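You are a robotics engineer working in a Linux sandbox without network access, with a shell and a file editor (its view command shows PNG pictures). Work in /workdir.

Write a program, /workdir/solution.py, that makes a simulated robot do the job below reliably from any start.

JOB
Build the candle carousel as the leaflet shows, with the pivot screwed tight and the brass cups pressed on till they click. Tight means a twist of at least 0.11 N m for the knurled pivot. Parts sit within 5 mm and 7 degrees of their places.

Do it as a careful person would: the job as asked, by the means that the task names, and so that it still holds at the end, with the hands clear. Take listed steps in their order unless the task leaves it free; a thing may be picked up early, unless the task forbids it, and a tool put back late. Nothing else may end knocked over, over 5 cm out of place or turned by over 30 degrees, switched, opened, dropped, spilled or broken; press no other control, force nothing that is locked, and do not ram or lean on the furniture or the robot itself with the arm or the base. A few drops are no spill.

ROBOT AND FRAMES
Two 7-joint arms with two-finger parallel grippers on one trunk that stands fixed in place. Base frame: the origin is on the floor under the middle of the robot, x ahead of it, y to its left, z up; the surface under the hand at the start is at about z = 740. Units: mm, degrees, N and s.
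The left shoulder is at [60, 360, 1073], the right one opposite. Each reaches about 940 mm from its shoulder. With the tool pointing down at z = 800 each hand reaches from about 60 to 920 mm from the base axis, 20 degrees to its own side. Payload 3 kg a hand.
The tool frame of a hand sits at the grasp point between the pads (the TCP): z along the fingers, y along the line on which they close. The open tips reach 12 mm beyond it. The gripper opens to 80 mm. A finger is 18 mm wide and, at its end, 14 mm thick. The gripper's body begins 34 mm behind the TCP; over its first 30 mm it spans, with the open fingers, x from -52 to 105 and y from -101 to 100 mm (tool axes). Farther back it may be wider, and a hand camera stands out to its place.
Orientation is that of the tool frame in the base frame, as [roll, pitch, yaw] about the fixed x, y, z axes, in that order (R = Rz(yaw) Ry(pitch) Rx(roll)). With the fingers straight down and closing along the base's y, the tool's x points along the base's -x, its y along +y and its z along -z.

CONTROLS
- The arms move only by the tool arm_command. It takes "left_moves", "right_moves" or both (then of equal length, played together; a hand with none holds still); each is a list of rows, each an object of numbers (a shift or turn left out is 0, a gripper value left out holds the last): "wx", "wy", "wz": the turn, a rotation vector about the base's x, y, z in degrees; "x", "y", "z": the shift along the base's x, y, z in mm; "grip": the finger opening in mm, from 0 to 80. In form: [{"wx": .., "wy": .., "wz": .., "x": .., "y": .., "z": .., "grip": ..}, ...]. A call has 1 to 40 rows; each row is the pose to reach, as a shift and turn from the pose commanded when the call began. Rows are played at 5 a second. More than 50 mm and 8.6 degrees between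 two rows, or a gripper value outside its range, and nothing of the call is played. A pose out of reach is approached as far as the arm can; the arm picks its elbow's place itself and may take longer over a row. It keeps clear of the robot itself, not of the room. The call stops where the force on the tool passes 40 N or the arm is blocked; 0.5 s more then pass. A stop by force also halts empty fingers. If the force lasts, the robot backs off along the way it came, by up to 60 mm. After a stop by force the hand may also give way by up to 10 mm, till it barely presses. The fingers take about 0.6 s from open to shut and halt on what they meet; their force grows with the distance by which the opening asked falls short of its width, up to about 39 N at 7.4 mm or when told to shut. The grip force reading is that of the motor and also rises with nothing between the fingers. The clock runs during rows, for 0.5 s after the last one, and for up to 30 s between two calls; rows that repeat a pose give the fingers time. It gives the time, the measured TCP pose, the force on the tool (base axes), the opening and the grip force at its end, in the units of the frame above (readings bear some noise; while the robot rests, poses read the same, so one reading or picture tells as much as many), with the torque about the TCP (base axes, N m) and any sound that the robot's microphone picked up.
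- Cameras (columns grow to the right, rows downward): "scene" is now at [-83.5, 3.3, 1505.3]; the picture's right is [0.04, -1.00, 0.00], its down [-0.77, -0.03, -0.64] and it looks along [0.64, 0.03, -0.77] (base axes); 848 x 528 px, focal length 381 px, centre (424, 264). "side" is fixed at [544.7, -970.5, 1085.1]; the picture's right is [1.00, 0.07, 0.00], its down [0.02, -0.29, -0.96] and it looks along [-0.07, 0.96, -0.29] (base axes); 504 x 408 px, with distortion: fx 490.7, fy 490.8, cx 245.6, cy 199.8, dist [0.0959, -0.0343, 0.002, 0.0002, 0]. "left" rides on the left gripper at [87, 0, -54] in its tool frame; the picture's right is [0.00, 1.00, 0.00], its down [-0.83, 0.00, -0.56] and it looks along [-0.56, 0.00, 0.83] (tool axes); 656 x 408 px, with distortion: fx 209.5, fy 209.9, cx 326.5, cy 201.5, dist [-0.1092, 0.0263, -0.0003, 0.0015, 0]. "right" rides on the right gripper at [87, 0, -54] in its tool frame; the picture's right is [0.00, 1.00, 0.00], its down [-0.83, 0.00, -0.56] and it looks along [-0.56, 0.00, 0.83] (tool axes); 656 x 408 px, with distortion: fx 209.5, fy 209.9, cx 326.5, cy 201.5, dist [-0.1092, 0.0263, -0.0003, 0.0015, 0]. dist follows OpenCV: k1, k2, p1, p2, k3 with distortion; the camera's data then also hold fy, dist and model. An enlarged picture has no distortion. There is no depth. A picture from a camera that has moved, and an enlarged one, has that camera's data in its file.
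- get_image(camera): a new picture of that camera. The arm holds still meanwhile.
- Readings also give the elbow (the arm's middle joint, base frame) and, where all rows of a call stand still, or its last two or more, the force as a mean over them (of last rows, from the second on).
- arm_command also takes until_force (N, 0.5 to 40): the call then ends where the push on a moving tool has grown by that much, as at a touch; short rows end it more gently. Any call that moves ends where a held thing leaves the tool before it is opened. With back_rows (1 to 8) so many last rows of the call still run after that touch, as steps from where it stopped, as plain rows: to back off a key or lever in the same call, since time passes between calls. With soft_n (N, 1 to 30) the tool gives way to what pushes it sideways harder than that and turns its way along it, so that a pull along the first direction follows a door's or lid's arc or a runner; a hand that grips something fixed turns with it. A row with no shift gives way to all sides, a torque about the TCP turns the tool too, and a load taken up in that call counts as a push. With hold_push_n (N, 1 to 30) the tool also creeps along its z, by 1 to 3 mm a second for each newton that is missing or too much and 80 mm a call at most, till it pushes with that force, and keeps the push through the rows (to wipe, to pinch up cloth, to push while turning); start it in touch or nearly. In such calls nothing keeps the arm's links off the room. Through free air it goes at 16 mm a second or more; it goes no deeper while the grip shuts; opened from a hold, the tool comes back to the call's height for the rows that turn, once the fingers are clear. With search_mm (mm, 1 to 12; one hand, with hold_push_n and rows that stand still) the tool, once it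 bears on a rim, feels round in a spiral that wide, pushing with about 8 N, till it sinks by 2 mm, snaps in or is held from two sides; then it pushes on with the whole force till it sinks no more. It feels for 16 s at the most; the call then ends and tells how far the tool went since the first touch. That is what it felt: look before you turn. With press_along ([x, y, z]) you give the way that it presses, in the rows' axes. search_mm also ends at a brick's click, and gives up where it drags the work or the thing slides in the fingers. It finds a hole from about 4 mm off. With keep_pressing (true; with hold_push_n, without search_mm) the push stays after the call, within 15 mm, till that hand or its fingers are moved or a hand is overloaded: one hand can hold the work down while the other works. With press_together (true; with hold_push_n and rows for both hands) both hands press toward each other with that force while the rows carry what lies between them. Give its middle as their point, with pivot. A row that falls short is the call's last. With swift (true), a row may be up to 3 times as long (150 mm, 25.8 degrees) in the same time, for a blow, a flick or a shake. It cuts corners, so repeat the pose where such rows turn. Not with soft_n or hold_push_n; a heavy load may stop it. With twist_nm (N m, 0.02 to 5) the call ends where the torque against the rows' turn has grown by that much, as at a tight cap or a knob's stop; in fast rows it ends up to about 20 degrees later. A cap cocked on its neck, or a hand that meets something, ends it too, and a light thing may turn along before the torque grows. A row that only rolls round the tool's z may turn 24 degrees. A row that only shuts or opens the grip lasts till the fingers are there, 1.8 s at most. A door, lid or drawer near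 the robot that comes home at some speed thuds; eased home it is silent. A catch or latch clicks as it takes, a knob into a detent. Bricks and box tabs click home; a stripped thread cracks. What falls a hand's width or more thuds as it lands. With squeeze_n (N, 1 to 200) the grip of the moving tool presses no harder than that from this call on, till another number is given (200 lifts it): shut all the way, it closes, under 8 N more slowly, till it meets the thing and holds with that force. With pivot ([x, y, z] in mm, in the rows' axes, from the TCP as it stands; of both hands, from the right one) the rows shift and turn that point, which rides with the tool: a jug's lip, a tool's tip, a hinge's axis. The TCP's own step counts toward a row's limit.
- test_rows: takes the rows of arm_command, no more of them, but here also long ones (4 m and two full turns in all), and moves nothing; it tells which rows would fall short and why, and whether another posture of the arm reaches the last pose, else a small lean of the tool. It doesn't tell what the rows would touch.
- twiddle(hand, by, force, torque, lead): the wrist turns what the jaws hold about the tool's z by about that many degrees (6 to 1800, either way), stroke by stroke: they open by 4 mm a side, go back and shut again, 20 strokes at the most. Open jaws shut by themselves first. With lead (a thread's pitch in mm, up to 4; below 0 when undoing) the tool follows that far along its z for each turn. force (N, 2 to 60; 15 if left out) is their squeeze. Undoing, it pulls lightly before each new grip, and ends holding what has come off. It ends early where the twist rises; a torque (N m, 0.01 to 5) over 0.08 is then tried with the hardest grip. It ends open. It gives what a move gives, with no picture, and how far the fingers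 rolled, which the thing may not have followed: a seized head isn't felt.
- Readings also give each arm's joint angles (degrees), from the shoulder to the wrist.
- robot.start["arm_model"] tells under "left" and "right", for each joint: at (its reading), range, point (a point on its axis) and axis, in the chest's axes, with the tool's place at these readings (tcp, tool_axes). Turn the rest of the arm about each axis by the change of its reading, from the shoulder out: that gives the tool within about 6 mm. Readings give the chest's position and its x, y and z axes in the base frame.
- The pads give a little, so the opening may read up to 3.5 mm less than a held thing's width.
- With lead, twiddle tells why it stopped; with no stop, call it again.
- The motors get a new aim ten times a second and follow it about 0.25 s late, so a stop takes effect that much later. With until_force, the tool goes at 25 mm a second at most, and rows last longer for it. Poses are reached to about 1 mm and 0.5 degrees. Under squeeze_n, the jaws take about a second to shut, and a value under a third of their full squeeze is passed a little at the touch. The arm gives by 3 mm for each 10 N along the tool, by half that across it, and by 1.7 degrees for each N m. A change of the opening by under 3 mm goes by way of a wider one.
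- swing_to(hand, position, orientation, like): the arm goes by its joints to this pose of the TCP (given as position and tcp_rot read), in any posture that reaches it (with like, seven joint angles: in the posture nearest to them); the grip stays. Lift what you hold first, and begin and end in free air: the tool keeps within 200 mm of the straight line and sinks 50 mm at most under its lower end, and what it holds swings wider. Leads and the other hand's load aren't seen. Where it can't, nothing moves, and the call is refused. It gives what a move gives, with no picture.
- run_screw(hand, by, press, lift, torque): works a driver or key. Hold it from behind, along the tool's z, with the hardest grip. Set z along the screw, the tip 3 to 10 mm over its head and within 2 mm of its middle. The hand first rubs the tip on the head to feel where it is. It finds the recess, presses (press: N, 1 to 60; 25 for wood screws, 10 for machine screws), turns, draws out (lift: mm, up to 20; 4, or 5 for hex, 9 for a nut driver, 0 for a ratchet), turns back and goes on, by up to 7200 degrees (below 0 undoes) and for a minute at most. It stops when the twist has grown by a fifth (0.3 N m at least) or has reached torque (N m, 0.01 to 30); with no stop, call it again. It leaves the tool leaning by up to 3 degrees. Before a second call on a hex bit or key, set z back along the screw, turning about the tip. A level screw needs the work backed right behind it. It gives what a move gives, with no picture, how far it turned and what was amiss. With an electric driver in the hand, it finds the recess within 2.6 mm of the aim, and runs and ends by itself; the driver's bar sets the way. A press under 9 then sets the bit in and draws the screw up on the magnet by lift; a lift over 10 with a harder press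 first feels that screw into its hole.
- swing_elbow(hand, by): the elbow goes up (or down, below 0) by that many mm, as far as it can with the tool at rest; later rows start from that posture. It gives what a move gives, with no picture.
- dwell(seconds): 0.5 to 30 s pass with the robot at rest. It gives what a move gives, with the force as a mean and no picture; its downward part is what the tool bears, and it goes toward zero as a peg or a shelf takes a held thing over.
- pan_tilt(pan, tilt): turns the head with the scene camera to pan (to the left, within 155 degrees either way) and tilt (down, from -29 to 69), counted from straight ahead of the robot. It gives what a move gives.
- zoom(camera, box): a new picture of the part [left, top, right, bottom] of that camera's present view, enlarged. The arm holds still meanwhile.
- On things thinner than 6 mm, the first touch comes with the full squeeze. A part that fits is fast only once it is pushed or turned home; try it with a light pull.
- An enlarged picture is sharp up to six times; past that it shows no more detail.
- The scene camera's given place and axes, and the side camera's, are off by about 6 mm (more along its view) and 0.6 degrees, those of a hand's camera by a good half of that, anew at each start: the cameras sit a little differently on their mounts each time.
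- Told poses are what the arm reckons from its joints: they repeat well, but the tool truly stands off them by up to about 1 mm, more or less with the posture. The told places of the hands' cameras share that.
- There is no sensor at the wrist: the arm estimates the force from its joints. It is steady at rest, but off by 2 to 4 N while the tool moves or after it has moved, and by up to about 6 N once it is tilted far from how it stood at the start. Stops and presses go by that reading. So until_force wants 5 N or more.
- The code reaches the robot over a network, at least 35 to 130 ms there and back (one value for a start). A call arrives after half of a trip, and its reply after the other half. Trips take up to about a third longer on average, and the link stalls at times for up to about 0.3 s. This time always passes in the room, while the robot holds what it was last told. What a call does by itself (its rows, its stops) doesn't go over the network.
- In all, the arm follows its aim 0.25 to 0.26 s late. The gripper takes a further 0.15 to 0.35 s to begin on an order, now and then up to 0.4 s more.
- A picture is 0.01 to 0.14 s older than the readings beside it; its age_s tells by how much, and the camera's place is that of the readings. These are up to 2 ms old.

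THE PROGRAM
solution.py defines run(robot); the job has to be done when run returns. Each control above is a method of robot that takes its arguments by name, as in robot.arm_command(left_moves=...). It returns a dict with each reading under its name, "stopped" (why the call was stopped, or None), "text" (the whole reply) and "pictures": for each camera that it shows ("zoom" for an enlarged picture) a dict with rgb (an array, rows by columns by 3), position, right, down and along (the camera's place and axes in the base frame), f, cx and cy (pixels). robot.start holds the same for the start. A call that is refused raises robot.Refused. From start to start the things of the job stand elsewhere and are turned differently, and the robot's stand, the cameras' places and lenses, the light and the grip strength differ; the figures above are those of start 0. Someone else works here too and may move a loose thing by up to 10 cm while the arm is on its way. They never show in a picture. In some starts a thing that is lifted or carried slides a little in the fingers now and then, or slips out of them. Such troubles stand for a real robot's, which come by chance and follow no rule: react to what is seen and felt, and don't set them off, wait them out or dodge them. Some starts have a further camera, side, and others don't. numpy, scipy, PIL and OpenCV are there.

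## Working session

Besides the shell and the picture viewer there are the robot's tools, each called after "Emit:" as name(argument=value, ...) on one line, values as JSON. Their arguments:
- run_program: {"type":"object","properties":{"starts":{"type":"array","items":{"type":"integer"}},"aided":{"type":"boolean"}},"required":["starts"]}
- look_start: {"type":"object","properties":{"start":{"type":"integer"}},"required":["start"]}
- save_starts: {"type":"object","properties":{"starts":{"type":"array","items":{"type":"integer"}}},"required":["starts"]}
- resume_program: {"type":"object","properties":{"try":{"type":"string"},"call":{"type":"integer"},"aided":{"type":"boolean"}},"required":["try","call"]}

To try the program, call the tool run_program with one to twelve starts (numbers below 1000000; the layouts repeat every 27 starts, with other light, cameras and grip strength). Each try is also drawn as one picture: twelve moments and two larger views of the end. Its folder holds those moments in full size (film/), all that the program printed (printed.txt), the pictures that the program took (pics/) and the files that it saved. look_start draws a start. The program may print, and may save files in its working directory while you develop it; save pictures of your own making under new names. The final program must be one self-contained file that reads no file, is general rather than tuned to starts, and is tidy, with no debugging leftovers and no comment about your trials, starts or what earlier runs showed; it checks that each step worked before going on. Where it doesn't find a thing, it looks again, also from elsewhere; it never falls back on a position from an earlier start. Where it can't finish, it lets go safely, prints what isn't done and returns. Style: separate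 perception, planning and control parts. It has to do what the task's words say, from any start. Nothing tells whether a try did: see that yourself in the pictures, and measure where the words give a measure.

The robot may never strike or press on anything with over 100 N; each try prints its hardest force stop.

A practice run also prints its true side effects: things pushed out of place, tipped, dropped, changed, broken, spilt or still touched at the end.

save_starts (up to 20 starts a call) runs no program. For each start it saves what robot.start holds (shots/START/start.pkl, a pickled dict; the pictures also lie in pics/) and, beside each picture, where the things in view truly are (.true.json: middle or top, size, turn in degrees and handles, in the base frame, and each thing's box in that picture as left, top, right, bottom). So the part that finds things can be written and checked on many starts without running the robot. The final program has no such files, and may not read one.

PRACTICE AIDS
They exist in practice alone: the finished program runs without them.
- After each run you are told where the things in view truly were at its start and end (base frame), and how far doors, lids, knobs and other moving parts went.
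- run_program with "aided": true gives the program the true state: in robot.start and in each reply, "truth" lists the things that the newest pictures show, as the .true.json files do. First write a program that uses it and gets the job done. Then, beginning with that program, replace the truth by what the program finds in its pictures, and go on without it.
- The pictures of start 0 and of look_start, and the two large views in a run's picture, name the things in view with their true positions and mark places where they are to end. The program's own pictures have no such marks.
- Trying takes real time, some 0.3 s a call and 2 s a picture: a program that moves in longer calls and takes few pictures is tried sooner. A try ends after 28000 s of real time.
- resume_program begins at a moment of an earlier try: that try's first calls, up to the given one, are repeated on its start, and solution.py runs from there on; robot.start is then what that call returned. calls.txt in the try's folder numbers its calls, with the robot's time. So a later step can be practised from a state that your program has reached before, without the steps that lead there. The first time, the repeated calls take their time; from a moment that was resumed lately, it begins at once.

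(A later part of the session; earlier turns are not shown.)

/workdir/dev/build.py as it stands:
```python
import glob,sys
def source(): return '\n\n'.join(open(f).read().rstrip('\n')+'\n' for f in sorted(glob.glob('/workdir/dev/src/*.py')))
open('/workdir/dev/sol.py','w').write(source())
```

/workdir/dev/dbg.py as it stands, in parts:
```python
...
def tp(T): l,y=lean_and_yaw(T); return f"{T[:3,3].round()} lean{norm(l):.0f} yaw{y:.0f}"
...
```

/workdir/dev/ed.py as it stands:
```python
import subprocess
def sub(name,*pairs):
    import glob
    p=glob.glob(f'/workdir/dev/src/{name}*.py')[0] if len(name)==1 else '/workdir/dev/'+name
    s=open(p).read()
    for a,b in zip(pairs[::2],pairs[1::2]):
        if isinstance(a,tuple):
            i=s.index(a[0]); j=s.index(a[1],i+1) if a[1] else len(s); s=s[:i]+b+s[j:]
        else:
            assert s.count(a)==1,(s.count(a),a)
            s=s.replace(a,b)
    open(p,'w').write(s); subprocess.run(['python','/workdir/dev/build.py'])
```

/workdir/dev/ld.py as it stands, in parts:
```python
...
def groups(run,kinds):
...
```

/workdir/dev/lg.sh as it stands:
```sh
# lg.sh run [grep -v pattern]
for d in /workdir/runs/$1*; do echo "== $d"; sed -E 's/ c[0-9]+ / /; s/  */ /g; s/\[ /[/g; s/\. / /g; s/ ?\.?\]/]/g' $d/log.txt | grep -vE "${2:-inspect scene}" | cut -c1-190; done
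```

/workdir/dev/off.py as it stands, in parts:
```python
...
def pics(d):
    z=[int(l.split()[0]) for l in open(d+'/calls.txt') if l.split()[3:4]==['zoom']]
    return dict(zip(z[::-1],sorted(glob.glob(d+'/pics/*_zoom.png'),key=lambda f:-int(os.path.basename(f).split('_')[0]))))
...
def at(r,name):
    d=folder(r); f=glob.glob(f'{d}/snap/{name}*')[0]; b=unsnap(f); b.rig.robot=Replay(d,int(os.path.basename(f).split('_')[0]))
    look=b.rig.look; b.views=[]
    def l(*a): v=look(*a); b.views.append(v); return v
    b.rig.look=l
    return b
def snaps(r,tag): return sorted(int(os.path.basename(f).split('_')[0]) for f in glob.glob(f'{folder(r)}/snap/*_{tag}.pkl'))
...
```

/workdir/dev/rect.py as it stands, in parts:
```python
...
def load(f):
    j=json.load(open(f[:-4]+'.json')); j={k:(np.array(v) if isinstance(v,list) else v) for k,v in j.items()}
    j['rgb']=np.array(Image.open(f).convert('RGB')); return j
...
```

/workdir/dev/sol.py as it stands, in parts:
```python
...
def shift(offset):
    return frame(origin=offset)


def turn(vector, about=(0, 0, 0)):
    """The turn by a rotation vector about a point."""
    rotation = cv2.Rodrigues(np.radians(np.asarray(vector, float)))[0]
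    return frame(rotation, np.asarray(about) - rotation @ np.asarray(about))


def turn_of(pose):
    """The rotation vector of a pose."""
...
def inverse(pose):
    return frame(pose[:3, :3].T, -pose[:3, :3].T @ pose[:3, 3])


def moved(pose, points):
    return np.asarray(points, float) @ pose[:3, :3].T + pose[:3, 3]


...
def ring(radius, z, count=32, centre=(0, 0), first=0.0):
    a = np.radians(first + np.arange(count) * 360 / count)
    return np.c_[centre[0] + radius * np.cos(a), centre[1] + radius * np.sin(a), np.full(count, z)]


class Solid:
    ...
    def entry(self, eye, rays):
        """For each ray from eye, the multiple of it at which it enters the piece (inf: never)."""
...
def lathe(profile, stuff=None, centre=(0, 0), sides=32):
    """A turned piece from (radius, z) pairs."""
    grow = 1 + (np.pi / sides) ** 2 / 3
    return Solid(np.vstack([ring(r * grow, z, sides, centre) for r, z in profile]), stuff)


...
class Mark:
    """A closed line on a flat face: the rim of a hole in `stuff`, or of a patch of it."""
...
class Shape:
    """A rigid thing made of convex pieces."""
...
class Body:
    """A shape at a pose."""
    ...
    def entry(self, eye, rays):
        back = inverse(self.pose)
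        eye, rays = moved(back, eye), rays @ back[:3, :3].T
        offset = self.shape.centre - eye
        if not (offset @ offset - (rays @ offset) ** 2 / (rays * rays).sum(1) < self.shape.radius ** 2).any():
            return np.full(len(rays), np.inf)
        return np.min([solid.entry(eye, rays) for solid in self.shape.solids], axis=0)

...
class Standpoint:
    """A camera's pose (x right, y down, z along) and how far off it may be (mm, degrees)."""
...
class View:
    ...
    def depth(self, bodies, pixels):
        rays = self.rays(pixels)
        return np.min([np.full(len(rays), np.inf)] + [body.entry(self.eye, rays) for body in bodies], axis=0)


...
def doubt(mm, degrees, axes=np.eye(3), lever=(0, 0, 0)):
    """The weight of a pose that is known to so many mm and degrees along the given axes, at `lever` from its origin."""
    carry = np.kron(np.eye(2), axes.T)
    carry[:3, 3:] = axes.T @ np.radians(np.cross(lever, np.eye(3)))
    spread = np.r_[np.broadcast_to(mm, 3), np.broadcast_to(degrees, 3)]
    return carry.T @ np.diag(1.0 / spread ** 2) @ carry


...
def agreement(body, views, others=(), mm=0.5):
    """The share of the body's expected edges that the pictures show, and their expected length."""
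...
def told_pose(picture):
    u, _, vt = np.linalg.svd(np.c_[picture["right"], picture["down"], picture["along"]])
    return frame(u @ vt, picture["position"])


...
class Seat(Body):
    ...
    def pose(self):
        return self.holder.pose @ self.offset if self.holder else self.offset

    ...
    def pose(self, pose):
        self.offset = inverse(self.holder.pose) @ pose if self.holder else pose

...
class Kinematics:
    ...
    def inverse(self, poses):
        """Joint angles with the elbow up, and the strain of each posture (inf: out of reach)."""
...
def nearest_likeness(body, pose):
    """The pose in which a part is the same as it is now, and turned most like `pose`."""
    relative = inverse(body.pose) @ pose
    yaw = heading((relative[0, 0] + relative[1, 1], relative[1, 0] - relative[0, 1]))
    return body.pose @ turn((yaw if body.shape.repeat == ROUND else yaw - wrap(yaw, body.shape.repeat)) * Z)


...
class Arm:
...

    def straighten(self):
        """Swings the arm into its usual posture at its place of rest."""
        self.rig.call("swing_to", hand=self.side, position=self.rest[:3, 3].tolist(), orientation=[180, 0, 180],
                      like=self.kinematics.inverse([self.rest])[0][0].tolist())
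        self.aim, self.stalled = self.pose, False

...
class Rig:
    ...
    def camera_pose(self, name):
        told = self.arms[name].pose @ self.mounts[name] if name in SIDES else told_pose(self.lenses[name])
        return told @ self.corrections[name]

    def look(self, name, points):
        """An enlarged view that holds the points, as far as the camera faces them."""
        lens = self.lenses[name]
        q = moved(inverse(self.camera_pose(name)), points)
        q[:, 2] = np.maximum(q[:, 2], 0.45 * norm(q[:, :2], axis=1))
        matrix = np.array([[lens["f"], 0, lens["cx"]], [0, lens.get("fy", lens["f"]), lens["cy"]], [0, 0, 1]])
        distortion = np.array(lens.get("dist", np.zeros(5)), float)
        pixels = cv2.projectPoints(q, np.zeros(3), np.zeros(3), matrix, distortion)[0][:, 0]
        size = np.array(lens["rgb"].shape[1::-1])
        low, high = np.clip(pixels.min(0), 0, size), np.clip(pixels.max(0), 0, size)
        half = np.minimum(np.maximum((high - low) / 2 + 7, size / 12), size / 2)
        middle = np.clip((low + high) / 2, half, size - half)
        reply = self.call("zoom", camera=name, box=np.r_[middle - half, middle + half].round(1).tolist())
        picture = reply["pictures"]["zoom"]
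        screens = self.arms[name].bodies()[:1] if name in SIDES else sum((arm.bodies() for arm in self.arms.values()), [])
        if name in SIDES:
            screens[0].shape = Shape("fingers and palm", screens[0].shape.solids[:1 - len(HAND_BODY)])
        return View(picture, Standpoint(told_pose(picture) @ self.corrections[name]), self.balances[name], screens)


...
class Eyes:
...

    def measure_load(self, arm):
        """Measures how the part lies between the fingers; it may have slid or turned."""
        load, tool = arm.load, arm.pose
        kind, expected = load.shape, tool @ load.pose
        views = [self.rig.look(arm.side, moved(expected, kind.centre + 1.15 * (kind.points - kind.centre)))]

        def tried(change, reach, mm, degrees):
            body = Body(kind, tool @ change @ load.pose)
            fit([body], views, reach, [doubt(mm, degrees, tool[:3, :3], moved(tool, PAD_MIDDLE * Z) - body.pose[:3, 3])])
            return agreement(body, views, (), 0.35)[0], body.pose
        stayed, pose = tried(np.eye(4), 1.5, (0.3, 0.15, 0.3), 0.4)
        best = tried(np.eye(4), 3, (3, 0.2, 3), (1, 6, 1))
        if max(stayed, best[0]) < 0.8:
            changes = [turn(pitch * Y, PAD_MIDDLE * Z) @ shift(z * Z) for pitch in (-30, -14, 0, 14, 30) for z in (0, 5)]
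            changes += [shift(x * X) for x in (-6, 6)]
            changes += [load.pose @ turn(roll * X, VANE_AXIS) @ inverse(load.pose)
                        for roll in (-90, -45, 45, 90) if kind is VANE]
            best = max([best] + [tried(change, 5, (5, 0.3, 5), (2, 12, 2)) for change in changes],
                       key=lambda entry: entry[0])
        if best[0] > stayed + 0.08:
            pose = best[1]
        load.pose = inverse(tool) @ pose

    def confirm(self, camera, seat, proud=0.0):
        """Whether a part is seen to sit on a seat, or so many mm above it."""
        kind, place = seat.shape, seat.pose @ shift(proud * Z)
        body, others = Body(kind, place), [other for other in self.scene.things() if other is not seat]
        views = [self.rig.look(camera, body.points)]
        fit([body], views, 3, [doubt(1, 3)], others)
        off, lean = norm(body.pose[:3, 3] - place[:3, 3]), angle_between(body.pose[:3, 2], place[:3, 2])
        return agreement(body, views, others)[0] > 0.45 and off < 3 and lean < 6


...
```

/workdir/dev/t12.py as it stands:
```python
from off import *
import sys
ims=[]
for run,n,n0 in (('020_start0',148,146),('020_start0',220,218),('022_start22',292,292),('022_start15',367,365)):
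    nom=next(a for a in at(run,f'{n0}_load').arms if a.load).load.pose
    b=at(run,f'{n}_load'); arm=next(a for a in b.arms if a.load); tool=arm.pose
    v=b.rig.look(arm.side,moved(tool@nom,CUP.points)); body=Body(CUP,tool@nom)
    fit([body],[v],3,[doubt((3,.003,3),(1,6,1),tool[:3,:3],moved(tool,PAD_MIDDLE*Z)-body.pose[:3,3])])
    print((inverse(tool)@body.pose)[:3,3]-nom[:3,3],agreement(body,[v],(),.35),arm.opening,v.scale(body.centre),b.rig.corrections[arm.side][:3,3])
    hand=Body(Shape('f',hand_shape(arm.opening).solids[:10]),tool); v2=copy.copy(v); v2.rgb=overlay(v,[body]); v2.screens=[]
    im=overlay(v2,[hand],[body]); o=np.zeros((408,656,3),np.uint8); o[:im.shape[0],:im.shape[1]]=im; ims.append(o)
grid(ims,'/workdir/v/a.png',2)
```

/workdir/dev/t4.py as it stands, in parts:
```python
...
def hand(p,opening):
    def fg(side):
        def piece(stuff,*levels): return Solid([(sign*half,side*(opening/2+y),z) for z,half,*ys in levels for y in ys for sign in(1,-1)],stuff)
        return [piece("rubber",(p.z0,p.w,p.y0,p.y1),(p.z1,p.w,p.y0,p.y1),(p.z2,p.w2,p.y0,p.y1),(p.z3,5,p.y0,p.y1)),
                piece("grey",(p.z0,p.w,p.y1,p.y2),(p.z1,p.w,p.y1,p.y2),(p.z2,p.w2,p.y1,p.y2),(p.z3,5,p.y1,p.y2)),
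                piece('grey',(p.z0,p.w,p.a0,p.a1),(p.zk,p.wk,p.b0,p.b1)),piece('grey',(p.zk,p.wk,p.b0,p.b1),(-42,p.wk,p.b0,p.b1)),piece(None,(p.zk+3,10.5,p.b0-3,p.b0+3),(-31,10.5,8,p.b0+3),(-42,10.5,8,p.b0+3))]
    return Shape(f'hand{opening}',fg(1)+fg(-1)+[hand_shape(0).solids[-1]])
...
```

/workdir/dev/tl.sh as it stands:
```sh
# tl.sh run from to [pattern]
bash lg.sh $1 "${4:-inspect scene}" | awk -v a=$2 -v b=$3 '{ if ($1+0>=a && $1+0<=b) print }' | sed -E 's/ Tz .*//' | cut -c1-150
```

View /workdir/v/a.png

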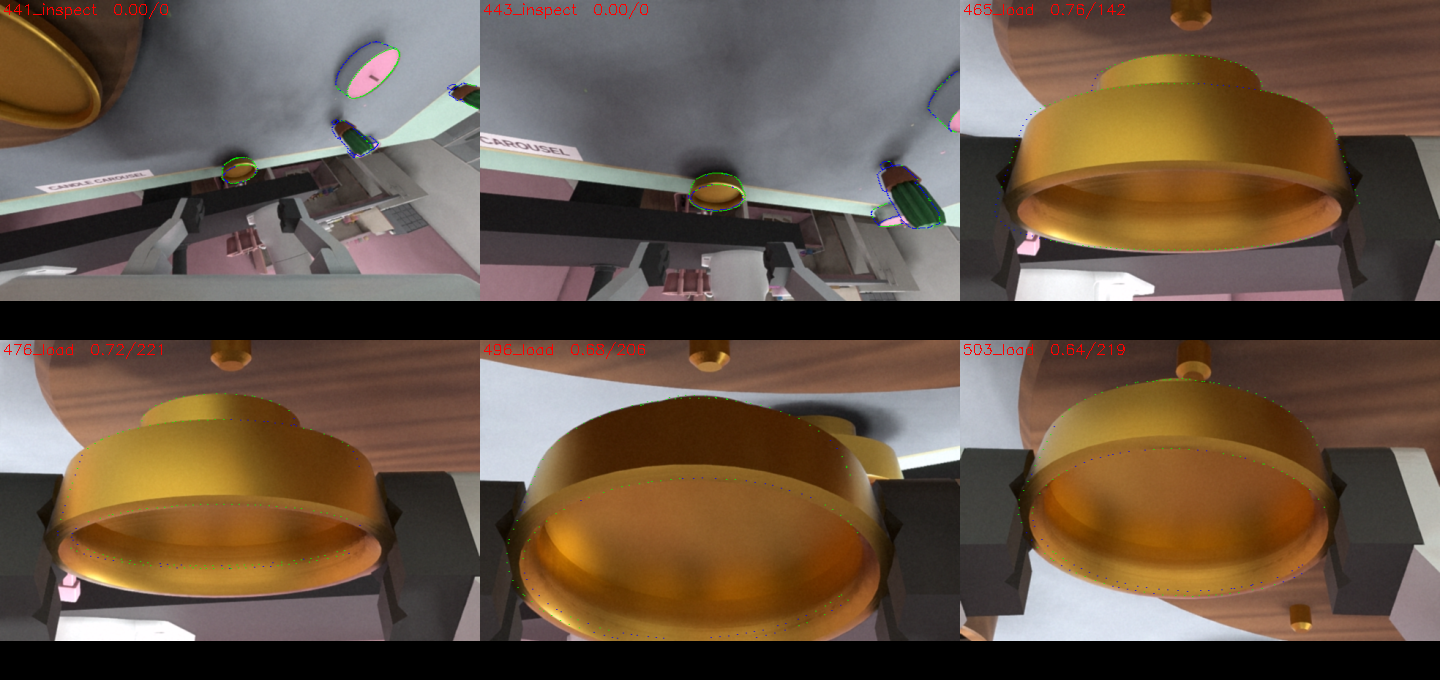

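```bash
cd /workdir/dev; cat > t13.py <<'E'
from off import *
for run in ('020_start0','022_start11'):
  for n in snaps(run,'load')[3:200:6]:
    b=at(run,f'{n}_load'); arm=next(a for a in b.arms if a.load); tool=arm.pose
    v=b.rig.look(arm.side,moved(tool,CUP.points))
    t2=v.standpoint.pose@inverse(b.rig.mounts[arm.side]@b.rig.corrections[arm.side]); d=inverse(tool)@t2
    print(n,arm.side[0],tp(tool),d[:3,3],turn_of(d),'aim',(inverse(tool)@arm.aim)[:3,3], 'world',t2[:3,3]-tool[:3,3])
E
python t13.py
```

```text
146 r [ 579. -194.  814.] lean0 yaw15 [-0.   0.4 -0. ] [ 0.1 -0.   0.1] aim [0.  0.1 0.2] world [-0.1  0.4  0. ]
193 l [375.  20. 805.] lean5 yaw0 [-0.1 -0.3  0.1] [0.  0.  0.1] aim [ 0.1 -0.2 -0. ] world [ 0.1 -0.3 -0.1]
242 r [ 568. -260.  815.] lean0 yaw45 [-0.7  1.2 -0.2] [-0. -0.  0.] aim [-0.  -0.2 -0. ] world [-0.3  1.3  0.2]
294 r [ 586. -354.  816.] lean12 yaw45 [-0.6  1.5 -0.4] [-0. -0.  0.] aim [-0.6  0.3  0.4] world [-0.7  1.4  0.5]
347 l [630. 271. 937.] lean0 yaw19 [-0.1 -0.5 -0. ] [-0.1 -0.   0.1] aim [ 0.3  0.3 -0.3] world [ 0.3 -0.4  0. ]
396 r [621.  35. 841.] lean35 yaw149 [-3.1  0.5  0.5] [ 0.  -0.1  0.1] aim [-0.2 -0.9 -0.1] world [-2.7  1.   1.4]
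472 r [566.   5. 856.] lean35 yaw67 [-1.1  1.4 -0.5] [ 0.  -0.   0.1] aim [-0.1  0.2  0.6] world [-1.1  1.1  1. ]
532 l [588.  81. 976.] lean1 yaw-94 [0.9 0.4 0.2] [ 0. -0.  0.] aim [-0.1 -0.3 -0.2] world [ 0.5  0.9 -0.2]
598 l [547.  25. 973.] lean3 yaw-157 [ 1.6 -0.  -0. ] [ 0.  -0.1  0. ] aim [-0.2  0.3  0.2] world [1.4 0.6 0.1]
664 l [619.  15. 976.] lean2 yaw-37 [0.1 0.5 0.1] [0.  0.1 0.1] aim [ 0.5 -0.3 -0.1] world [ 0.2  0.5 -0.1]
60 l [591. 427. 807.] lean11 yaw-93 [ 0.8 -0.6 -0. ] [-0.1  0.   0. ] aim [0. 0. 0.] world [-0.5  0.9 -0.1]
104 l [580. -68. 829.] lean69 yaw-120 [ 0.4 -1.   0.4] [ 0.  -0.   0.1] aim [ 0.3 -0.3 -0.3] world [-0.6  1.   0.2]
143 l [578. -71. 829.] lean69 yaw-120 [ 0.1 -1.3  0.3] [ 0.1 -0.   0.1] aim [ 0.6 -0.1  0.1] world [-1.   0.9  0. ]
177 l [576. -68. 830.] lean69 yaw-138 [ 0.2 -1.5  0.3] [0.1 0.  0.1] aim [-0.  -0.4 -0. ] world [-0.7  1.4  0. ]
211 l [574. -63. 844.] lean69 yaw-168 [ 0.3 -1.7 -0.3] [0. 0. 0.] aim [ 0.  -0.4 -0.6] world [-0.5  1.6  0.4]
249 l [575. -64. 829.] lean69 yaw-168 [ 0.1 -1.7 -0. ] [0.1 0.  0.1] aim [ 0.4 -0.  -0.6] world [-0.3  1.7  0.1]
381 r [ 522. -115.  800.] lean2 yaw-1 [-0.1 -0.1 -0.1] [ 0.   0.1 -0. ] aim [-0.7 -2.2  0.4] world [ 0.1 -0.1  0.1]
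449 r [ 393. -211.  815.] lean24 yaw-165 [-1.2  2.5  0.4] [ 0.  0. -0.] aim [-0.1  2.8  1.1] world [-0.5 -2.7  0.1]
480 r [531.  -2. 820.] lean24 yaw145 [0.3 2.7 0.3] [-0.  0. -0.] aim [2.1 1.1 0.7] world [-1.4 -2.3 -0.3]
524 r [425.  41. 821.] lean49 yaw104 [0.2 1.8 0.9] [ 0.1  0.  -0. ] aim [1.2 0.  2.2] world [-1.6 -1.2 -0.3]
613 r [ 520. -114.  830.] lean0 yaw30 [0.5 0.4 0.3] [ 0.   0.1 -0. ] aim [-0.2 -0.4  0.8] world [-0.6  0.1 -0.3]
664 r [642.  -2. 829.] lean0 yaw15 [0.1 0.2 0.3] [0. 0. 0.] aim [-0.3  0.   0.8] world [-0.2  0.2 -0.3]
716 l [ 581.  -58. 1010.] lean0 yaw-23 [ 0.4 -0.3 -0.1] [-0. -0. -0.] aim [ 0.5 -0.2 -0.3] world [-0.5 -0.1  0.1]
779 r [566. -96. 856.] lean42 yaw111 [ 0.8  2.  -0.9] [ 0.  0. -0.] aim [ 0.4 -0.7  0.3] world [-1.5 -1.8  0.1]
859 l [517. 140. 811.] lean0 yaw-30 [ 0.2 -0.3 -0.1] [0.  0.  0.1] aim [-0.6  0.   0.2] world [-0.4 -0.2  0.1]
922 l [573. 270. 832.] lean5 yaw-90 [ 0.5 -0.9  0. ] [-0.  -0.   0.1] aim [-0.4  0.1  0.5] world [-0.9  0.5 -0.1]
987 l [469. 270. 832.] lean5 yaw-90 [ 1.  -0.8  0. ] [-0.1 -0.  -0. ] aim [0.  0.6 0.1] world [-0.8  1.  -0.1]
1054 r [349. 221. 807.] lean28 yaw-103 [-1.9  1.4  0.1] [ 0.  0. -0.] aim [-0.4 -0.1  0.5] world [ 0.8 -2.1  0.7]
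1073 r [578. -98. 976.] lean0 yaw83 [0.7 1.4 0.4] [ 0.   0.1 -0. ] aim [ 0.3 -0.6  0.4] world [-1.5 -0.5 -0.4]
1123 r [ 574. -100.  977.] lean27 yaw-96 [-1.7  1.3 -0.4] [ 0. -0. -0.] aim [-0.1 -0.2 -0.2] world [ 1.1 -1.9 -0.4]
1145 r [ 577. -102.  964.] lean23 yaw-97 [-1.9  1.3 -0.6] [ 0.  -0.  -0.1] aim [-0.  -0.  -0.4] world [ 1.  -2.1 -0.2]
```

```bash
cd /workdir/dev; cat > t13.py <<'E'
from off import *
np.set_printoptions(precision=2)
for run in ('020_start0','022_start11','022_start5','022_start15'):
  D={'left':[],'right':[]}
  for tag in ('load','study'):
   for n in snaps(run,tag):
    b=at(run,f'{n}_{tag}'); arm=min(b.arms,key=lambda a:a.pose[2,3]); tool=arm.pose
    import json
    try: j=json.load(open(b.rig.robot.pics[n+1][:-4]+'.json'))
    except KeyError: continue
    D[arm.side].append((tool,np.array(j['position'])))
  for s,d in D.items():
    A=np.vstack([np.c_[t[:3,:3],np.eye(3)] for t,p in d]); y=np.concatenate([p-t[:3,3] for t,p in d])
    x=np.linalg.lstsq(A,y,rcond=None)[0]; r=norm((A@x-y).reshape(-1,3),axis=1)
    print(run,s,len(d),x,'res',np.percentile(r,[50,90,100]),'calibrated mount',(b.rig.mounts[s]@b.rig.corrections[s])[:3,3])
E
python t13.py; grep -h " cal " /workdir/runs/020_start0/log.txt /workdir/runs/022_start{11,5,15}/log.txt | cut -c1-150
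```

```text
020_start0 left 40 [ 86.62   0.   -53.98   0.92   0.05  -0.71] res [0.25 0.37 0.59] calibrated mount [ 84.67  -0.09 -49.49]
020_start0 right 42 [ 86.63  -0.   -53.57  -1.75   0.15  -0.34] res [0.24 0.41 0.56] calibrated mount [ 82.75  -2.45 -54.29]
022_start11 left 77 [ 87.     0.01 -53.18   0.02   0.69  -0.11] res [0.25 0.36 0.5 ] calibrated mount [ 83.89   2.15 -56.89]
022_start11 right 79 [ 86.61   0.01 -53.51  -0.27  -1.32  -0.27] res [0.25 0.35 0.53] calibrated mount [ 88.35  -0.43 -54.96]
022_start5 left 12 [ 86.62   0.07 -53.73  -0.4    0.68  -0.45] res [0.25 0.31 0.43] calibrated mount [ 88.23   0.03 -54.8 ]
022_start5 right 44 [ 86.56  -0.04 -53.54   0.71  -1.56  -0.28] res [0.23 0.41 0.7 ] calibrated mount [ 84.77   2.81 -49.45]
12s #11 c2 cal left [-0.3 -1.1  3.8] [0.1 0.2 0. ] [583.4  39.8 767.2] t0.0 y0.3 [ 99.5 100.  103.4]
21s #17 c3 cal right [-2.5  5.4  2.1] [ 0.  -0.4  0.2] [582.2  41.6 767.8] t0.0 y0.2 [ 99.2 100.  102.6]
12s #11 c2 cal left [ 1.3  4.7 -1.6] [-0.3  0.   0.2] [582.9 -59.6 767.8] t0.0 y0.3 [ 96.3 100.  103.9]
22s #17 c3 cal right [ 0.9 -0.1 -2.1] [0.2 0.1 0.1] [582.9 -60.3 767.2] t0.0 y-0.1 [102.9 100.  100.7]
12s #11 c2 cal left [-0.6 -0.4 -2. ] [ 0.1  0.1 -0.1] [633.9  39.7 767.4] t0.0 y0.6 [102.8 100.  100.8]
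21s #17 c3 cal right [ 4.4 -1.1  3.8] [0.1 0.2 0.3] [632.  40. 767.] t0.0 y-0.2 [ 99.1 100.  100.8]
12s #11 c2 cal left [-2.4 -3.   1.2] [ 0.  -0.  -0.1] [ 783.1 -109.4  766.4] t0.0 y0.2 [ 99.6 100.   97.6]
22s #17 c3 cal right [0.8 2.7 3. ] [-0.4 -0.  -0.1] [ 784.1 -109.4  767.7] t0.0 y0.5 [104.8 100.   98.2]Traceback (most recent call last):
  File "/workdir/dev/t13.py", line 13, in <module>
    A=np.vstack([np.c_[t[:3,:3],np.eye(3)] for t,p in d]); y=np.concatenate([p-t[:3,3] for t,p in d])
    return _nx.concatenate(arrs, 0, dtype=dtype, casting=casting)
           ~~~~~~~~~~~~~~~^^^^^^^^^^^^^^^^^^^^^^^^^^^^^^^^^^^^^^^
ValueError: need at least one array to concatenate
```

```bash
cd /workdir/dev; cat > e1.py <<'E'
from ed import sub
sub('g','Standpoint(told_pose(picture) @ self.corrections[name])','Standpoint(self.camera_pose(name))',
'''    def straighten(self):''','''    def settle(self):
        """At rest in free air: counts the next moves from where the tool is, not from where it was sent."""
        self.aim = self.pose

    def straighten(self):''')
sub('h',('    def measure_load','    def confirm'),'''    def measure_load(self, arm):
        """Measures how the part lies in the hand. The pads keep it in their middle, but it may have slid or turned."""
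        load, tool = arm.load, arm.pose
        kind, expected = load.shape, tool @ load.pose
        views = [self.rig.look(arm.side, moved(expected, kind.centre + 1.15 * (kind.points - kind.centre)))]
        pads = tool @ shift(PAD_MIDDLE * Z)

        def tried(change, reach):
            body = Body(kind, tool @ change @ load.pose)
            lever = pads[:3, 3] - body.pose[:3, 3]
            fit([body], views, reach, [doubt((reach, 0.005, reach), (0.2, 2 * reach, 0.2), tool[:3, :3], lever)])
            pose = nearest_likeness(body, expected) if kind.repeat == ROUND else body.pose
            distance, angle = gap(pads, pose @ inverse(expected) @ pads)
            return agreement(body, views, (), 0.35)[0] - distance / 60 - angle / 250, pose
        tries = [tried(np.eye(4), reach) for reach in (1, 3)]
        if max(score for score, _ in tries) < 0.8:
            changes = [turn(pitch * Y, PAD_MIDDLE * Z) @ shift(z * Z) for pitch in (-30, -14, 0, 14, 30) for z in (0, 5)]
            changes += [shift(x * X) for x in (-6, 6)]
            changes += [load.pose @ turn(roll * X, VANE_AXIS) @ inverse(load.pose)
                        for roll in (-90, -45, 45, 90) if kind is VANE]
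            tries += [tried(change, 5) for change in changes]
        load.pose = inverse(tool) @ max(tries, key=lambda entry: entry[0])[1]

''')
E
python e1.py; time python ld.py cup,pivot
```

```text
0 pivot p0 #51:0.95[1. 0.1 0.5][0 2 0] 0.86 0.83
0 cup p0 #146:0.82[-0.1 0. -0. ][0 1 0] 0.66 0.66
0 cup p0 #168:0.83[-0.4 -0.1 0.1][0 1 0] 0.81 0.82
0 cup p0 #193:0.69[0.5 -0.  0.4][0 1 0] #195:0.60[1.1 -0.1 -0.4][0 1 0] 0.62
0 cup p36 #218:0.99[0.  0. -0.2][0 0 0] 0.92 0.91
11 pivot p84 #54:0.92[-0.8 0.2 0.5][0 -2 0] 0.88 0.90 0.92
11 pivot p72 #77:0.86[0.5 0.2 0.6][0 1 0] 0.88 0.85 0.85 0.84 0.84 0.89 0.85 0.84
11 cup p150 #348:0.41[1.3 0. 0.5][0 -14  0]
11 cup p0 #364:0.60[1. -0.  0.8][0 0 0] 0.70 0.71 #381:0.56[3.2 -0.2 0. ][1 7 0] 0.58
11 cup p24 #404:0.93[-0.4 0.  0.5][0 0 0] 0.93 0.94
11 cup p-90 #433:0.76[3.2 0. -3.3][0 -2 0]
11 cup p-24 #449:0.82[2.7 -0. -0.4][0 2 0] 0.83 0.81 #465:0.55[2. -0. -1.1][0 -2 0] #476:0.56[-0.4 -0.  0.2][0 -5 0] 0.58 0.60 0.60 #496:0.71[-4.5 0.  0.7][0 -17  0]
11 cup p-120 #524:0.75[3. -0.  5.7][0 -16  0]
11 cup p-120 #567:0.66[-1.8 0. -3.1][0 23 0]
11 cup p0 #586:0.65[0.7 0. -0.8][0 2 0] 0.68 0.64
5 pivot p0 #56:0.91[0.1 -0. -0.2][0 1 0] 0.84 0.83
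5 cup p0 #155:0.69[-0.3 -0.  0.1][0 2 0] 0.71 0.72
5 cup p0 #179:0.73[2.  0. -0.6][0 1 0] 0.63 0.66
5 cup p0 #203:0.69[0.2 -0.  0.1][0 1 0] 0.70 0.71
5 cup p48 #228:0.45[-2.2 -0. -2.6][0 -5 0] 0.37 0.38 0.39
15 pivot p0 #57:0.88[0.6 0. -0.4][0 1 0] 0.88 0.86
15 cup p0 #287:0.60[2.9 -0. -1.1][0 1 0] #289:0.62[1.7 -0.1 0.3][0 1 0] 0.63
15 cup p0 #316:0.73[2.7 0. 0.2][0 0 0] 0.80 0.80
15 cup p12 #340:0.95[3.4 -0.  0.3][0 0 0] 0.96 0.95
15 cup p-24 #365:0.84[3.5 -0. -0.5][0 1 0] 0.90 0.94 0.93 0.94 0.89 0.89 0.94 0.92
22 pivot p0 #57:0.93[1.2 0.1 -1.7][0 2 0] 0.83 0.81
22 cup p-12 #165:0.72[-1.3 0.  0.1][0 1 0] 0.63 0.63
22 cup p150 #188:0.47[1.2 -0. -0. ][0 -9 0]
22 cup p0 #213:0.70[0.  0. -1.1][0 1 0] 0.72 0.69
22 cup p0 #237:0.76[0.1 0. 0.6][0 1 0] 0.69 0.67
22 cup p36 #262:0.93[0.4 -0.1 -3.1][0 -10  0] 0.90 0.88
22 cup p-12 #292:0.66[0.3 0. 0.2][0 1 0] 0.64 0.67 0.65 0.65 0.64 #305:0.58[0.6 0.2 -0. ][-1 1 0] 0.59
real	0m26.010s
user	0m25.679s
sys	0m0.224s
```

```bash
cd /workdir/dev; sed -i 's/o=np.zeros((408,656,3),np.uint8); o\[:im.shape\[0\],:im.shape\[1\]\]=im/im=im[:420,:656]; o=np.zeros((420,656,3),np.uint8); o[:im.shape[0],:im.shape[1]]=im/; s/(.020_start0.,220,218)/("020_start0",195,193)/; s/(.022_start15.,367,365)/("022_start11",348,348)/' t12.py; python t12.py
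```

```text
[ 0.5  0.1 -0.1] (np.float64(0.6668283619214598), np.float64(236.19389652353263)) 43.9 8.067615273703014 [-2.5  5.4  2.1]
[ 0.8 -0.3 -0.2] (np.float64(0.6817859603260317), np.float64(238.49465693301792)) 45.1 8.337022110709347 [-0.3 -1.1  3.8]
[-3.   0.1  3. ] (np.float64(0.6054054146953141), np.float64(240.35432085964453)) 44.5 8.991565092811037 [1.2 5.5 1.6]
[-0.7 -0.  -0.5] (np.float64(0.3356453257366305), np.float64(127.56930179808337)) 44.6 10.786139051409782 [ 0.9 -0.1 -2.1]
```

View /workdir/v/a.png

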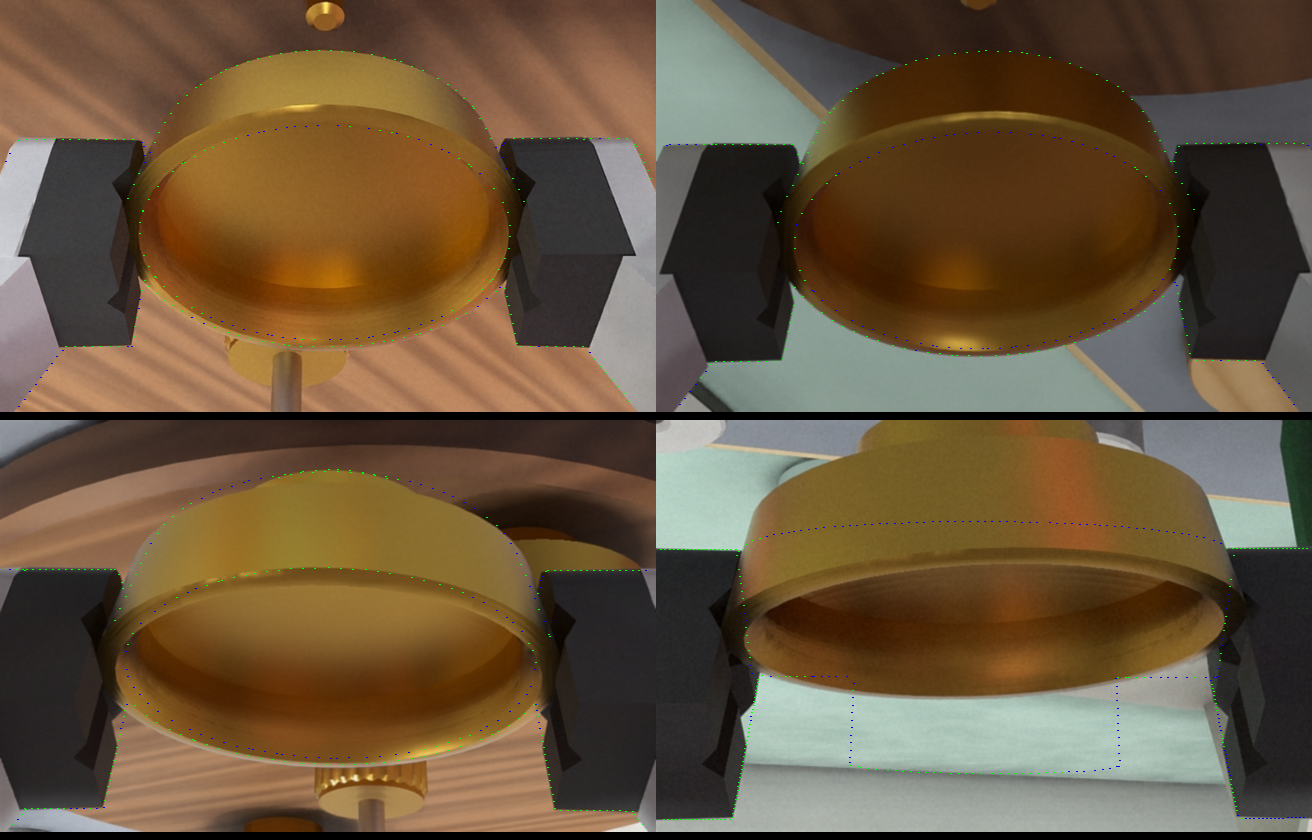

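```bash
cd /workdir/dev; cat > e1.py <<'E'
from ed import sub
sub('b',('    [Mark(ring(21.2, 17.8, 40), Z, "brass")','    colour="brass", rests=[(0, 0, 1), (17'),'''    [Mark(ring(21.2, 17.8, 40), Z, "brass"), Mark(ring(23.1, 17, 40), Z, "brass", hole=False),
     Mark(ring(19.65, 11, 40), Z, "brass", hole=False, sunk=7),
     Mark(ring(20.6, 7, 40), -Z, "brass", hole=False), Mark(ring(11.7, 0, 24), -Z, "brass", hole=False)],
''')
sub('c','solid.centre, solid.stuff, 1, True) for','solid.centre, solid.stuff, 1, 2) for',
'-1 if mark.hole else 1, False)','-1 if mark.hole else 1, -4 - 9 * mark.sunk)',
'signs, outlines = zip','signs, clearances = zip',
('    own = view.depth([body]','    both_sides ='),'''    seen = view.depth([body], pixels + 2.5 * normals) > depth + np.array(clearances)[line]
''')
sub('h','(0.2, 2 * reach, 0.2), tool','(roll, 2 * reach, roll), tool','''        pads = tool @ shift(PAD_MIDDLE * Z)
''','''        pads = tool @ shift(PAD_MIDDLE * Z)
        roll = 2 if kind is CUP else 0.2   # a cup's rim touches each pad in one point only
''')
E
python e1.py; cat > t14.py <<'E'
from ld import *
from scipy.optimize import minimize
np.set_printoptions(precision=2)
data=[]
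for run in ['020_start0','022_start11','022_start5','022_start15','022_start22']:
    for g in groups(run,['cup']):
        pose=g[0][2].load.pose
        if pose[2,2]>-.7 : continue
        for n,b,arm in g[:2]:
            arm.load.pose=pose; b.eyes.measure_load(arm); pose=arm.load.pose; data.append([Body(CUP,arm.pose@pose),b.views[-1],arm.pose])
def shape(p): return Shape('cup',[lathe([(12,0),(12,7.2)],'brass',sides=24),lathe([p[0:2],p[2:4],(p[4],18)],'brass')],[Mark(ring(*p[5:7],40),Z,'brass'),Mark(ring(*p[7:9],40),Z,'brass',hole=False),Mark(ring(*p[9:11],40),Z,'brass',hole=False,sunk=7)])
p=np.array([20.95,7.1,23.2,17.4,22.6,21.2,17.8,23.1,17,19.65,11])
def score(p): s=shape(p); return np.mean([agreement(Body(s,b.pose),[v],(),.22)[0] for b,v,t in data])
for it in range(3):
    best=score(p)
    for i in range(len(p)):
        for d in (.4,-.4,.15,-.15):
            q=p.copy(); q[i]+=d; s=score(q)
            if s>best+.001: best,p=s,q
    print(best,p)
    for b,v,t in data:
        b.shape=shape(p); fit([b],[v],1,[doubt((1,.005,1),2,t[:3,:3],moved(t,PAD_MIDDLE*Z)-b.pose[:3,3])])
E
time python t14.py
```

```text
0.7122841390338319 [20.95  7.1  23.2  17.25 22.45 21.2  17.8  23.25 17.15 19.65 11.15]
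0.7143667936373393 [20.95  7.1  23.2  17.25 22.45 21.2  17.8  23.25 17.15 19.65 11.15]
0.7120779387183918 [20.95  7.1  23.2  17.25 22.45 21.2  17.8  23.25 17.15 19.65 11.15]
real	0m34.445s
user	0m34.133s
sys	0m0.236s
```

```bash
cd /workdir/dev; cat > e1.py <<'E'
from ed import sub
sub('b','(23.2, 17.4), (22.6, 18)','(23.2, 17.2), (22.5, 18)','ring(23.1, 17, 40)','ring(23.2, 17.1, 40)')
E
python e1.py; python ld.py cup | cut -c1-170; cat sv.py
```

```text
0 cup p0 #146:0.81[0.  0.2 -0.1][0 1 0] 0.73 0.72
0 cup p0 #168:0.72[-0.4 -0.3 0. ][1 1 0] 0.78 0.78
0 cup p0 #193:0.70[0.3 -0.3 0.2][1 1 0] 0.64 0.65
0 cup p36 #218:0.95[0.1 0.2 -0.4][0 0 0] 0.89 0.88
11 cup p150 #348:0.43[1.3 0.3 1.6][2 -10 -1]
11 cup p0 #364:0.77[0.9 -0.6 0.5][2 -1 0] 0.83 0.83 #381:0.74[2.7 -0.9 0.3][3 7 0] 0.70
11 cup p24 #404:0.86[-0.6 0.  0.4][0 0 0] 0.89 0.87
11 cup p-90 #433:0.56[3.5 0. -3.5][0 -2 0]
11 cup p-24 #449:0.80[2.5 -0.1 -0.3][0 1 0] 0.75 0.80 #465:0.59[1.9 0.1 -1.3][0 -4 0] #476:0.58[0.2 0.1 -0.7][0 -6 0] 0.56 0.52 0.52 #496:0.69[-4.3 0.3 0.4][-1 -17  0]
11 cup p-120 #524:0.60[3.2 0.4 5.6][1 -15  2]
11 cup p-120 #567:0.58[-1.6 0. -3.5][1 24 1]
11 cup p0 #586:0.74[0.3 0. -0.9][0 1 0] 0.76 0.78
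5 cup p0 #155:0.69[-0.4 0.2 -0.2][-1 1 0] 0.71 0.75
5 cup p0 #179:0.65[1.9 0.2 -0.6][-1 1 0] 0.71 0.71
5 cup p0 #203:0.70[0.4 -0.1 -0.1][0 1 0] 0.67 0.67
5 cup p48 #228:0.84[5. -2.7 2.6][6 26 7] 0.91 0.91 0.92
15 cup p0 #287:0.67[2.1 -0.8 -0.3][3 1 0] 0.69 0.66
15 cup p0 #316:0.63[2.9 0.1 -0. ][0 1 0] 0.71 0.70
15 cup p12 #340:0.89[3.4 -0.1 0.2][0 0 0] 0.91 0.93
15 cup p-24 #365:0.87[3.4 -0.3 -0.5][1 1 0] 0.89 0.90 0.89 0.93 0.86 0.88 0.94 0.88
22 cup p-12 #165:0.65[-0.9 0.1 -0.2][-1 1 0] 0.59 0.60
22 cup p150 #188:0.51[1.8 -0.1 -0.5][-1 -9 0]
22 cup p0 #213:0.71[0.  0.2 -1.6][-1 0 0] 0.69 0.74
22 cup p0 #237:0.78[0.2 -0.1 0.5][0 1 0] 0.76 0.74
22 cup p36 #262:0.89[0.7 -0.4 -3.3][1 -10  1] 0.90 0.91
22 cup p-12 #292:0.61[0.1 -0.  0.2][0 1 0] 0.66 0.68 0.67 0.65 0.66 0.59 0.57
from off import *
from multiprocessing import Pool
def one(st):
    b=from_mosaic(st); t=time.time(); b.eyes.survey(); sc=b.scene; o=[f'{st}: {time.time()-t:.0f}s',{k.name:sc.missing(k) for k in KINDS if sc.missing(k)}]; ims=[]
    def show(c,label):
        v=b.rig.look('scene',c+ring(70,0)); im=crop(v,overlay(v,sc.loose,sc.things()),c,60,240); cv2.putText(im,f'{st} {label}',(2,14),0,.5,(255,0,0)); ims.append(im)
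    for p in sc.loose:
        tl=angle_between(p.pose[:3,2],Z); n=near(p)
        if p.shape is CUP:
            if tl>6: o.append(f'cup{tl:.0f}'); show(p.centre,f'cup {tl:.0f}')
        elif not n or norm(n[0]-p.centre)>7 or abs(tl-n[2])>8 and not(p.shape in(HUB,TEALIGHT) and abs(180-tl-n[2])<8):
            o.append(f"{p.shape.name}{p.centre.round()} t{tl:.0f}"+(f" d{norm(n[0]-p.centre):.0f} t{n[2]:.0f}" if n else '')); show(p.centre,f'{p.shape.name} {tl:.0f}')
    for k in KINDS:
        for c,_,_ in truth(k.name):
            if all(norm(p.centre-c)>20 for p in sc.loose_of(k)): show(np.array(c),'MISS')
    v=b.rig.look('scene',moved(sc.origin,list(itertools.product((-260,300),(-600,600),(-27,60))))); Image.fromarray(overlay(v,sc.things())).save(f'/workdir/v/s{st}.png')
    G.update(b=b,n=st); os.chdir('/workdir/dev'); snap('scene')
    return o,ims
if __name__=='__main__':
    sts=[int(a) for a in sys.argv[1:]] or sorted(mosaics()); I=[]
    for o,ims in Pool(2).imap(one,sts): print(*o); I+=ims
    if I: grid(I[:40],'/workdir/v/a.png',min(8,len(I)))
```

```bash
cd /workdir/dev; python ld.py tealight,turntable,cactus,hub,vane 020_start0 022_start11 022_start5 | cut -c1-150
```

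```text
0 tealight p0 #242:0.88[1.  0. -0.1][0 0 0] 0.96 0.95
0 tealight p0 #268:0.89[1.3 0.1 -0.5][0 0 0] #270:0.98[2.2 0.1 -0.8][0 0 0] 0.96
0 tealight p-12 #294:0.98[0.6 -0. -0.1][0 0 0] 0.94 0.98
0 tealight p0 #320:0.91[2. -0.1 0.2][0 0 0] 0.93 0.92
0 turntable p0 #347:0.87[0.6 0.6 -0.2][0 0 0] 0.78 0.78
0 cactus p-33 #381:0.87[0.8 -0.4 1.4][1 1 0] #383:0.86[1.4 -0.5 0.7][1 2 0] 0.88 0.88 0.88
0 cactus p-33 #428:0.86[1.9 0.3 0.5][0 1 0] #430:0.82[2.5 0.1 2.7][0 0 0] 0.86
0 cactus p-33 #470:0.91[1.9 0.2 1.2][0 2 0] 0.86 0.88
0 hub p0 #500:0.96[0.4 0. 0. ][0 0 0] 0.97 0.92
0 vane p0 #530:0.94[-0.8 -0.  0.3][0 0 0] 0.95 0.97
0 vane p0 #563:0.94[-0.8 -0.1 0.1][0 1 0] 0.97 0.99
0 vane p0 #596:0.96[-0.4 0.1 -0.1][0 -3 0] 0.98 0.94
0 vane p0 #629:0.99[-1.2 0.  0.9][0 0 0] 0.95 0.96
0 vane p0 #662:0.86[-0.6 0.2 -0. ][0 -1 0] 0.96 0.91
0 vane p0 #694:0.95[-0.5 0.2 -0.1][-1 -1 0] 0.98 0.97
11 tealight p0 #611:0.96[0.5 -0. -0. ][0 0 0] #613:0.96[1.1 -0. -0.7][0 0 0] 0.97
11 tealight p0 #636:0.99[0.7 -0.  0.4][0 0 0] 0.94 0.93
11 tealight p0 #662:0.95[0.4 -0. -0.2][0 0 0] 0.95 0.93
11 tealight p24 #688:0.94[1.2 0. 0. ][0 0 0] #690:0.94[2.2 0. -0.2][0 0 0] 0.93
11 turntable p0 #714:0.81[-0.3 -0.4 -0.4][0 0 0] 0.78 0.78
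11 cactus p-39 #748:0.89[1.  0.5 -0.5][-1 1 1] 0.86 0.85
11 cactus p-39 #777:0.93[-0.1 0.4 0.8][-1 1 1] 0.93 0.92
11 cactus p-39 #820:0.92[0.7 0.1 -0.5][0 2 0] 0.95 0.90 0.91
11 hub p0 #859:0.93[-0.6 -0.  0.3][0 0 0] 0.95 0.94
11 vane p0 #889:0.96[-0.2 -0. -0.7][0 -2 0] 0.95 0.94
11 vane p0 #922:0.90[-1.  0.1 0.3][0 1 0] 0.90 0.93
11 vane p0 #955:0.91[-0.5 0.1 0.7][0 1 0] 0.95 0.97
11 vane p0 #987:0.96[-0.8 0.  1.1][0 1 0] 0.93 0.93
11 vane p0 #1020:0.91[1.2 0. 0. ][0 -1 0] 0.96 0.88
11 vane p0 #1054:0.90[1.3 -0.1 -0.2][0 1 0] #1056:0.97[1.9 -0. -1.1][0 1 0] 0.96 0.96 0.89 0.91 0.97 0.98
11 vane p0 #1095:0.98[0.2 0. -0.1][0 4 0] 0.87 0.85
11 vane p24 #1120:0.91[-1.  0.2 3.1][0 -3 0] 0.94 #1128:0.93[-0.1 0.2 3.8][0 -7 0] 0.93 #1134:0.55[1.2 0.2 4.1][0 -3 1] 0.66 0.96 0.96
5 tealight p0 #255:0.93[-1.8 0.1 -1.1][0 0 0] 0.97 0.96
5 tealight p0 #281:0.95[-0.9 -0. -0.7][0 0 0] 0.97 0.97
5 tealight p0 #307:0.97[-1.2 -0. -0.5][0 0 0] 0.93 0.95
5 tealight p-12 #333:0.97[-0.6 -0.  0.6][0 0 0] 0.98 0.96 0.97
5 turntable p0 #368:0.87[0.3 -0.7 -0.7][0 0 0] 0.84 0.85
5 cactus p-33 #402:0.85[-0.7 -0.1 0.2][0 1 0] 0.86 0.84
5 cactus p-39 #442:0.90[-1.1 -0.4 1.4][1 2 -1] 0.97 0.92
5 cactus p70 #482:0.33[-6.5  0. -14.5][0 -21  0] 0.43 #488:0.28[-6.  0.1 3.9][0 6 0] #490:0.40[-6.6  0.1 -14.6][0 -21  0] #494:0.38[-6.9  0.1 -15.7][0
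```

```bash
cd /workdir/dev; bash tl.sh 022_start5 640 730 "inspect scene|holder" | cut -c1-160 | head -22; python sh.py 022_start5 474 477 483 485 491 505
```

```text
642s #464 confirm cactus True [614.9 5.6 809.3] ([616.0, 8.0, 809.0], -40.0, 0)
642s #464 >> a cactus is in place
664s #475 plan cactus 1 right cost 5.3 pick [756 -258 763] lean16 yaw146 1.7 put [618 -1 823] lean78 yaw-75 1.8 
669s #478 study cactus [745.6 -254.4 757.8] [93 4.4 55.5] 0.86 moved [1.7 2.6] ([744.0, -250.0, 758.0], 59.0, 93)
669s #478 plan cactus 1 right cost 4.2 pick [758 -263 764] lean23 yaw145 0.8 put [620 0 824] lean70 yaw-60 1.7 
676s #483 load cactus w14.4 0.34 d [-19.9 -0.3 23.2] [-0.8 13.6 2.9]
686s #486 load cactus w14.4 0.37 d [-7.8 0.9 -36.2] [-0.1 -39.4 -0.9]
686s #488 >> trying again: the cactus or its seat has moved
686s #489 load cactus w14.4 0.38 d [7 -3.4 34.7] [1.3 40.5 3.1]
693s #491 load cactus w14.4 0.36 d [-1.9 2 1.4] [-1.5 0.1 -1.3]
697s #495 load cactus w14.4 0.37 d [-0.1 0.2 -0.1] [-0.1 -0.1 -0.1]
706s #504 lower 9.0/1 6.4/1 3.9/1 1.1/1 -1.1/0 -2.4/1 False
709s #509 confirm cactus False [620.2 6.1 809.6] ([611.0, 30.0, 801.0], -163.0, 93)
716s #513 confirm cactus False [616.5 7.3 809.1] ([611.0, 30.0, 801.0], -163.0, 93)
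716s #514 inspect right -cactus[620 6 807]
716s #515 >> trying again: the cactus doesn't sit right
722s #532 survey missing {'cactus': 1}
```

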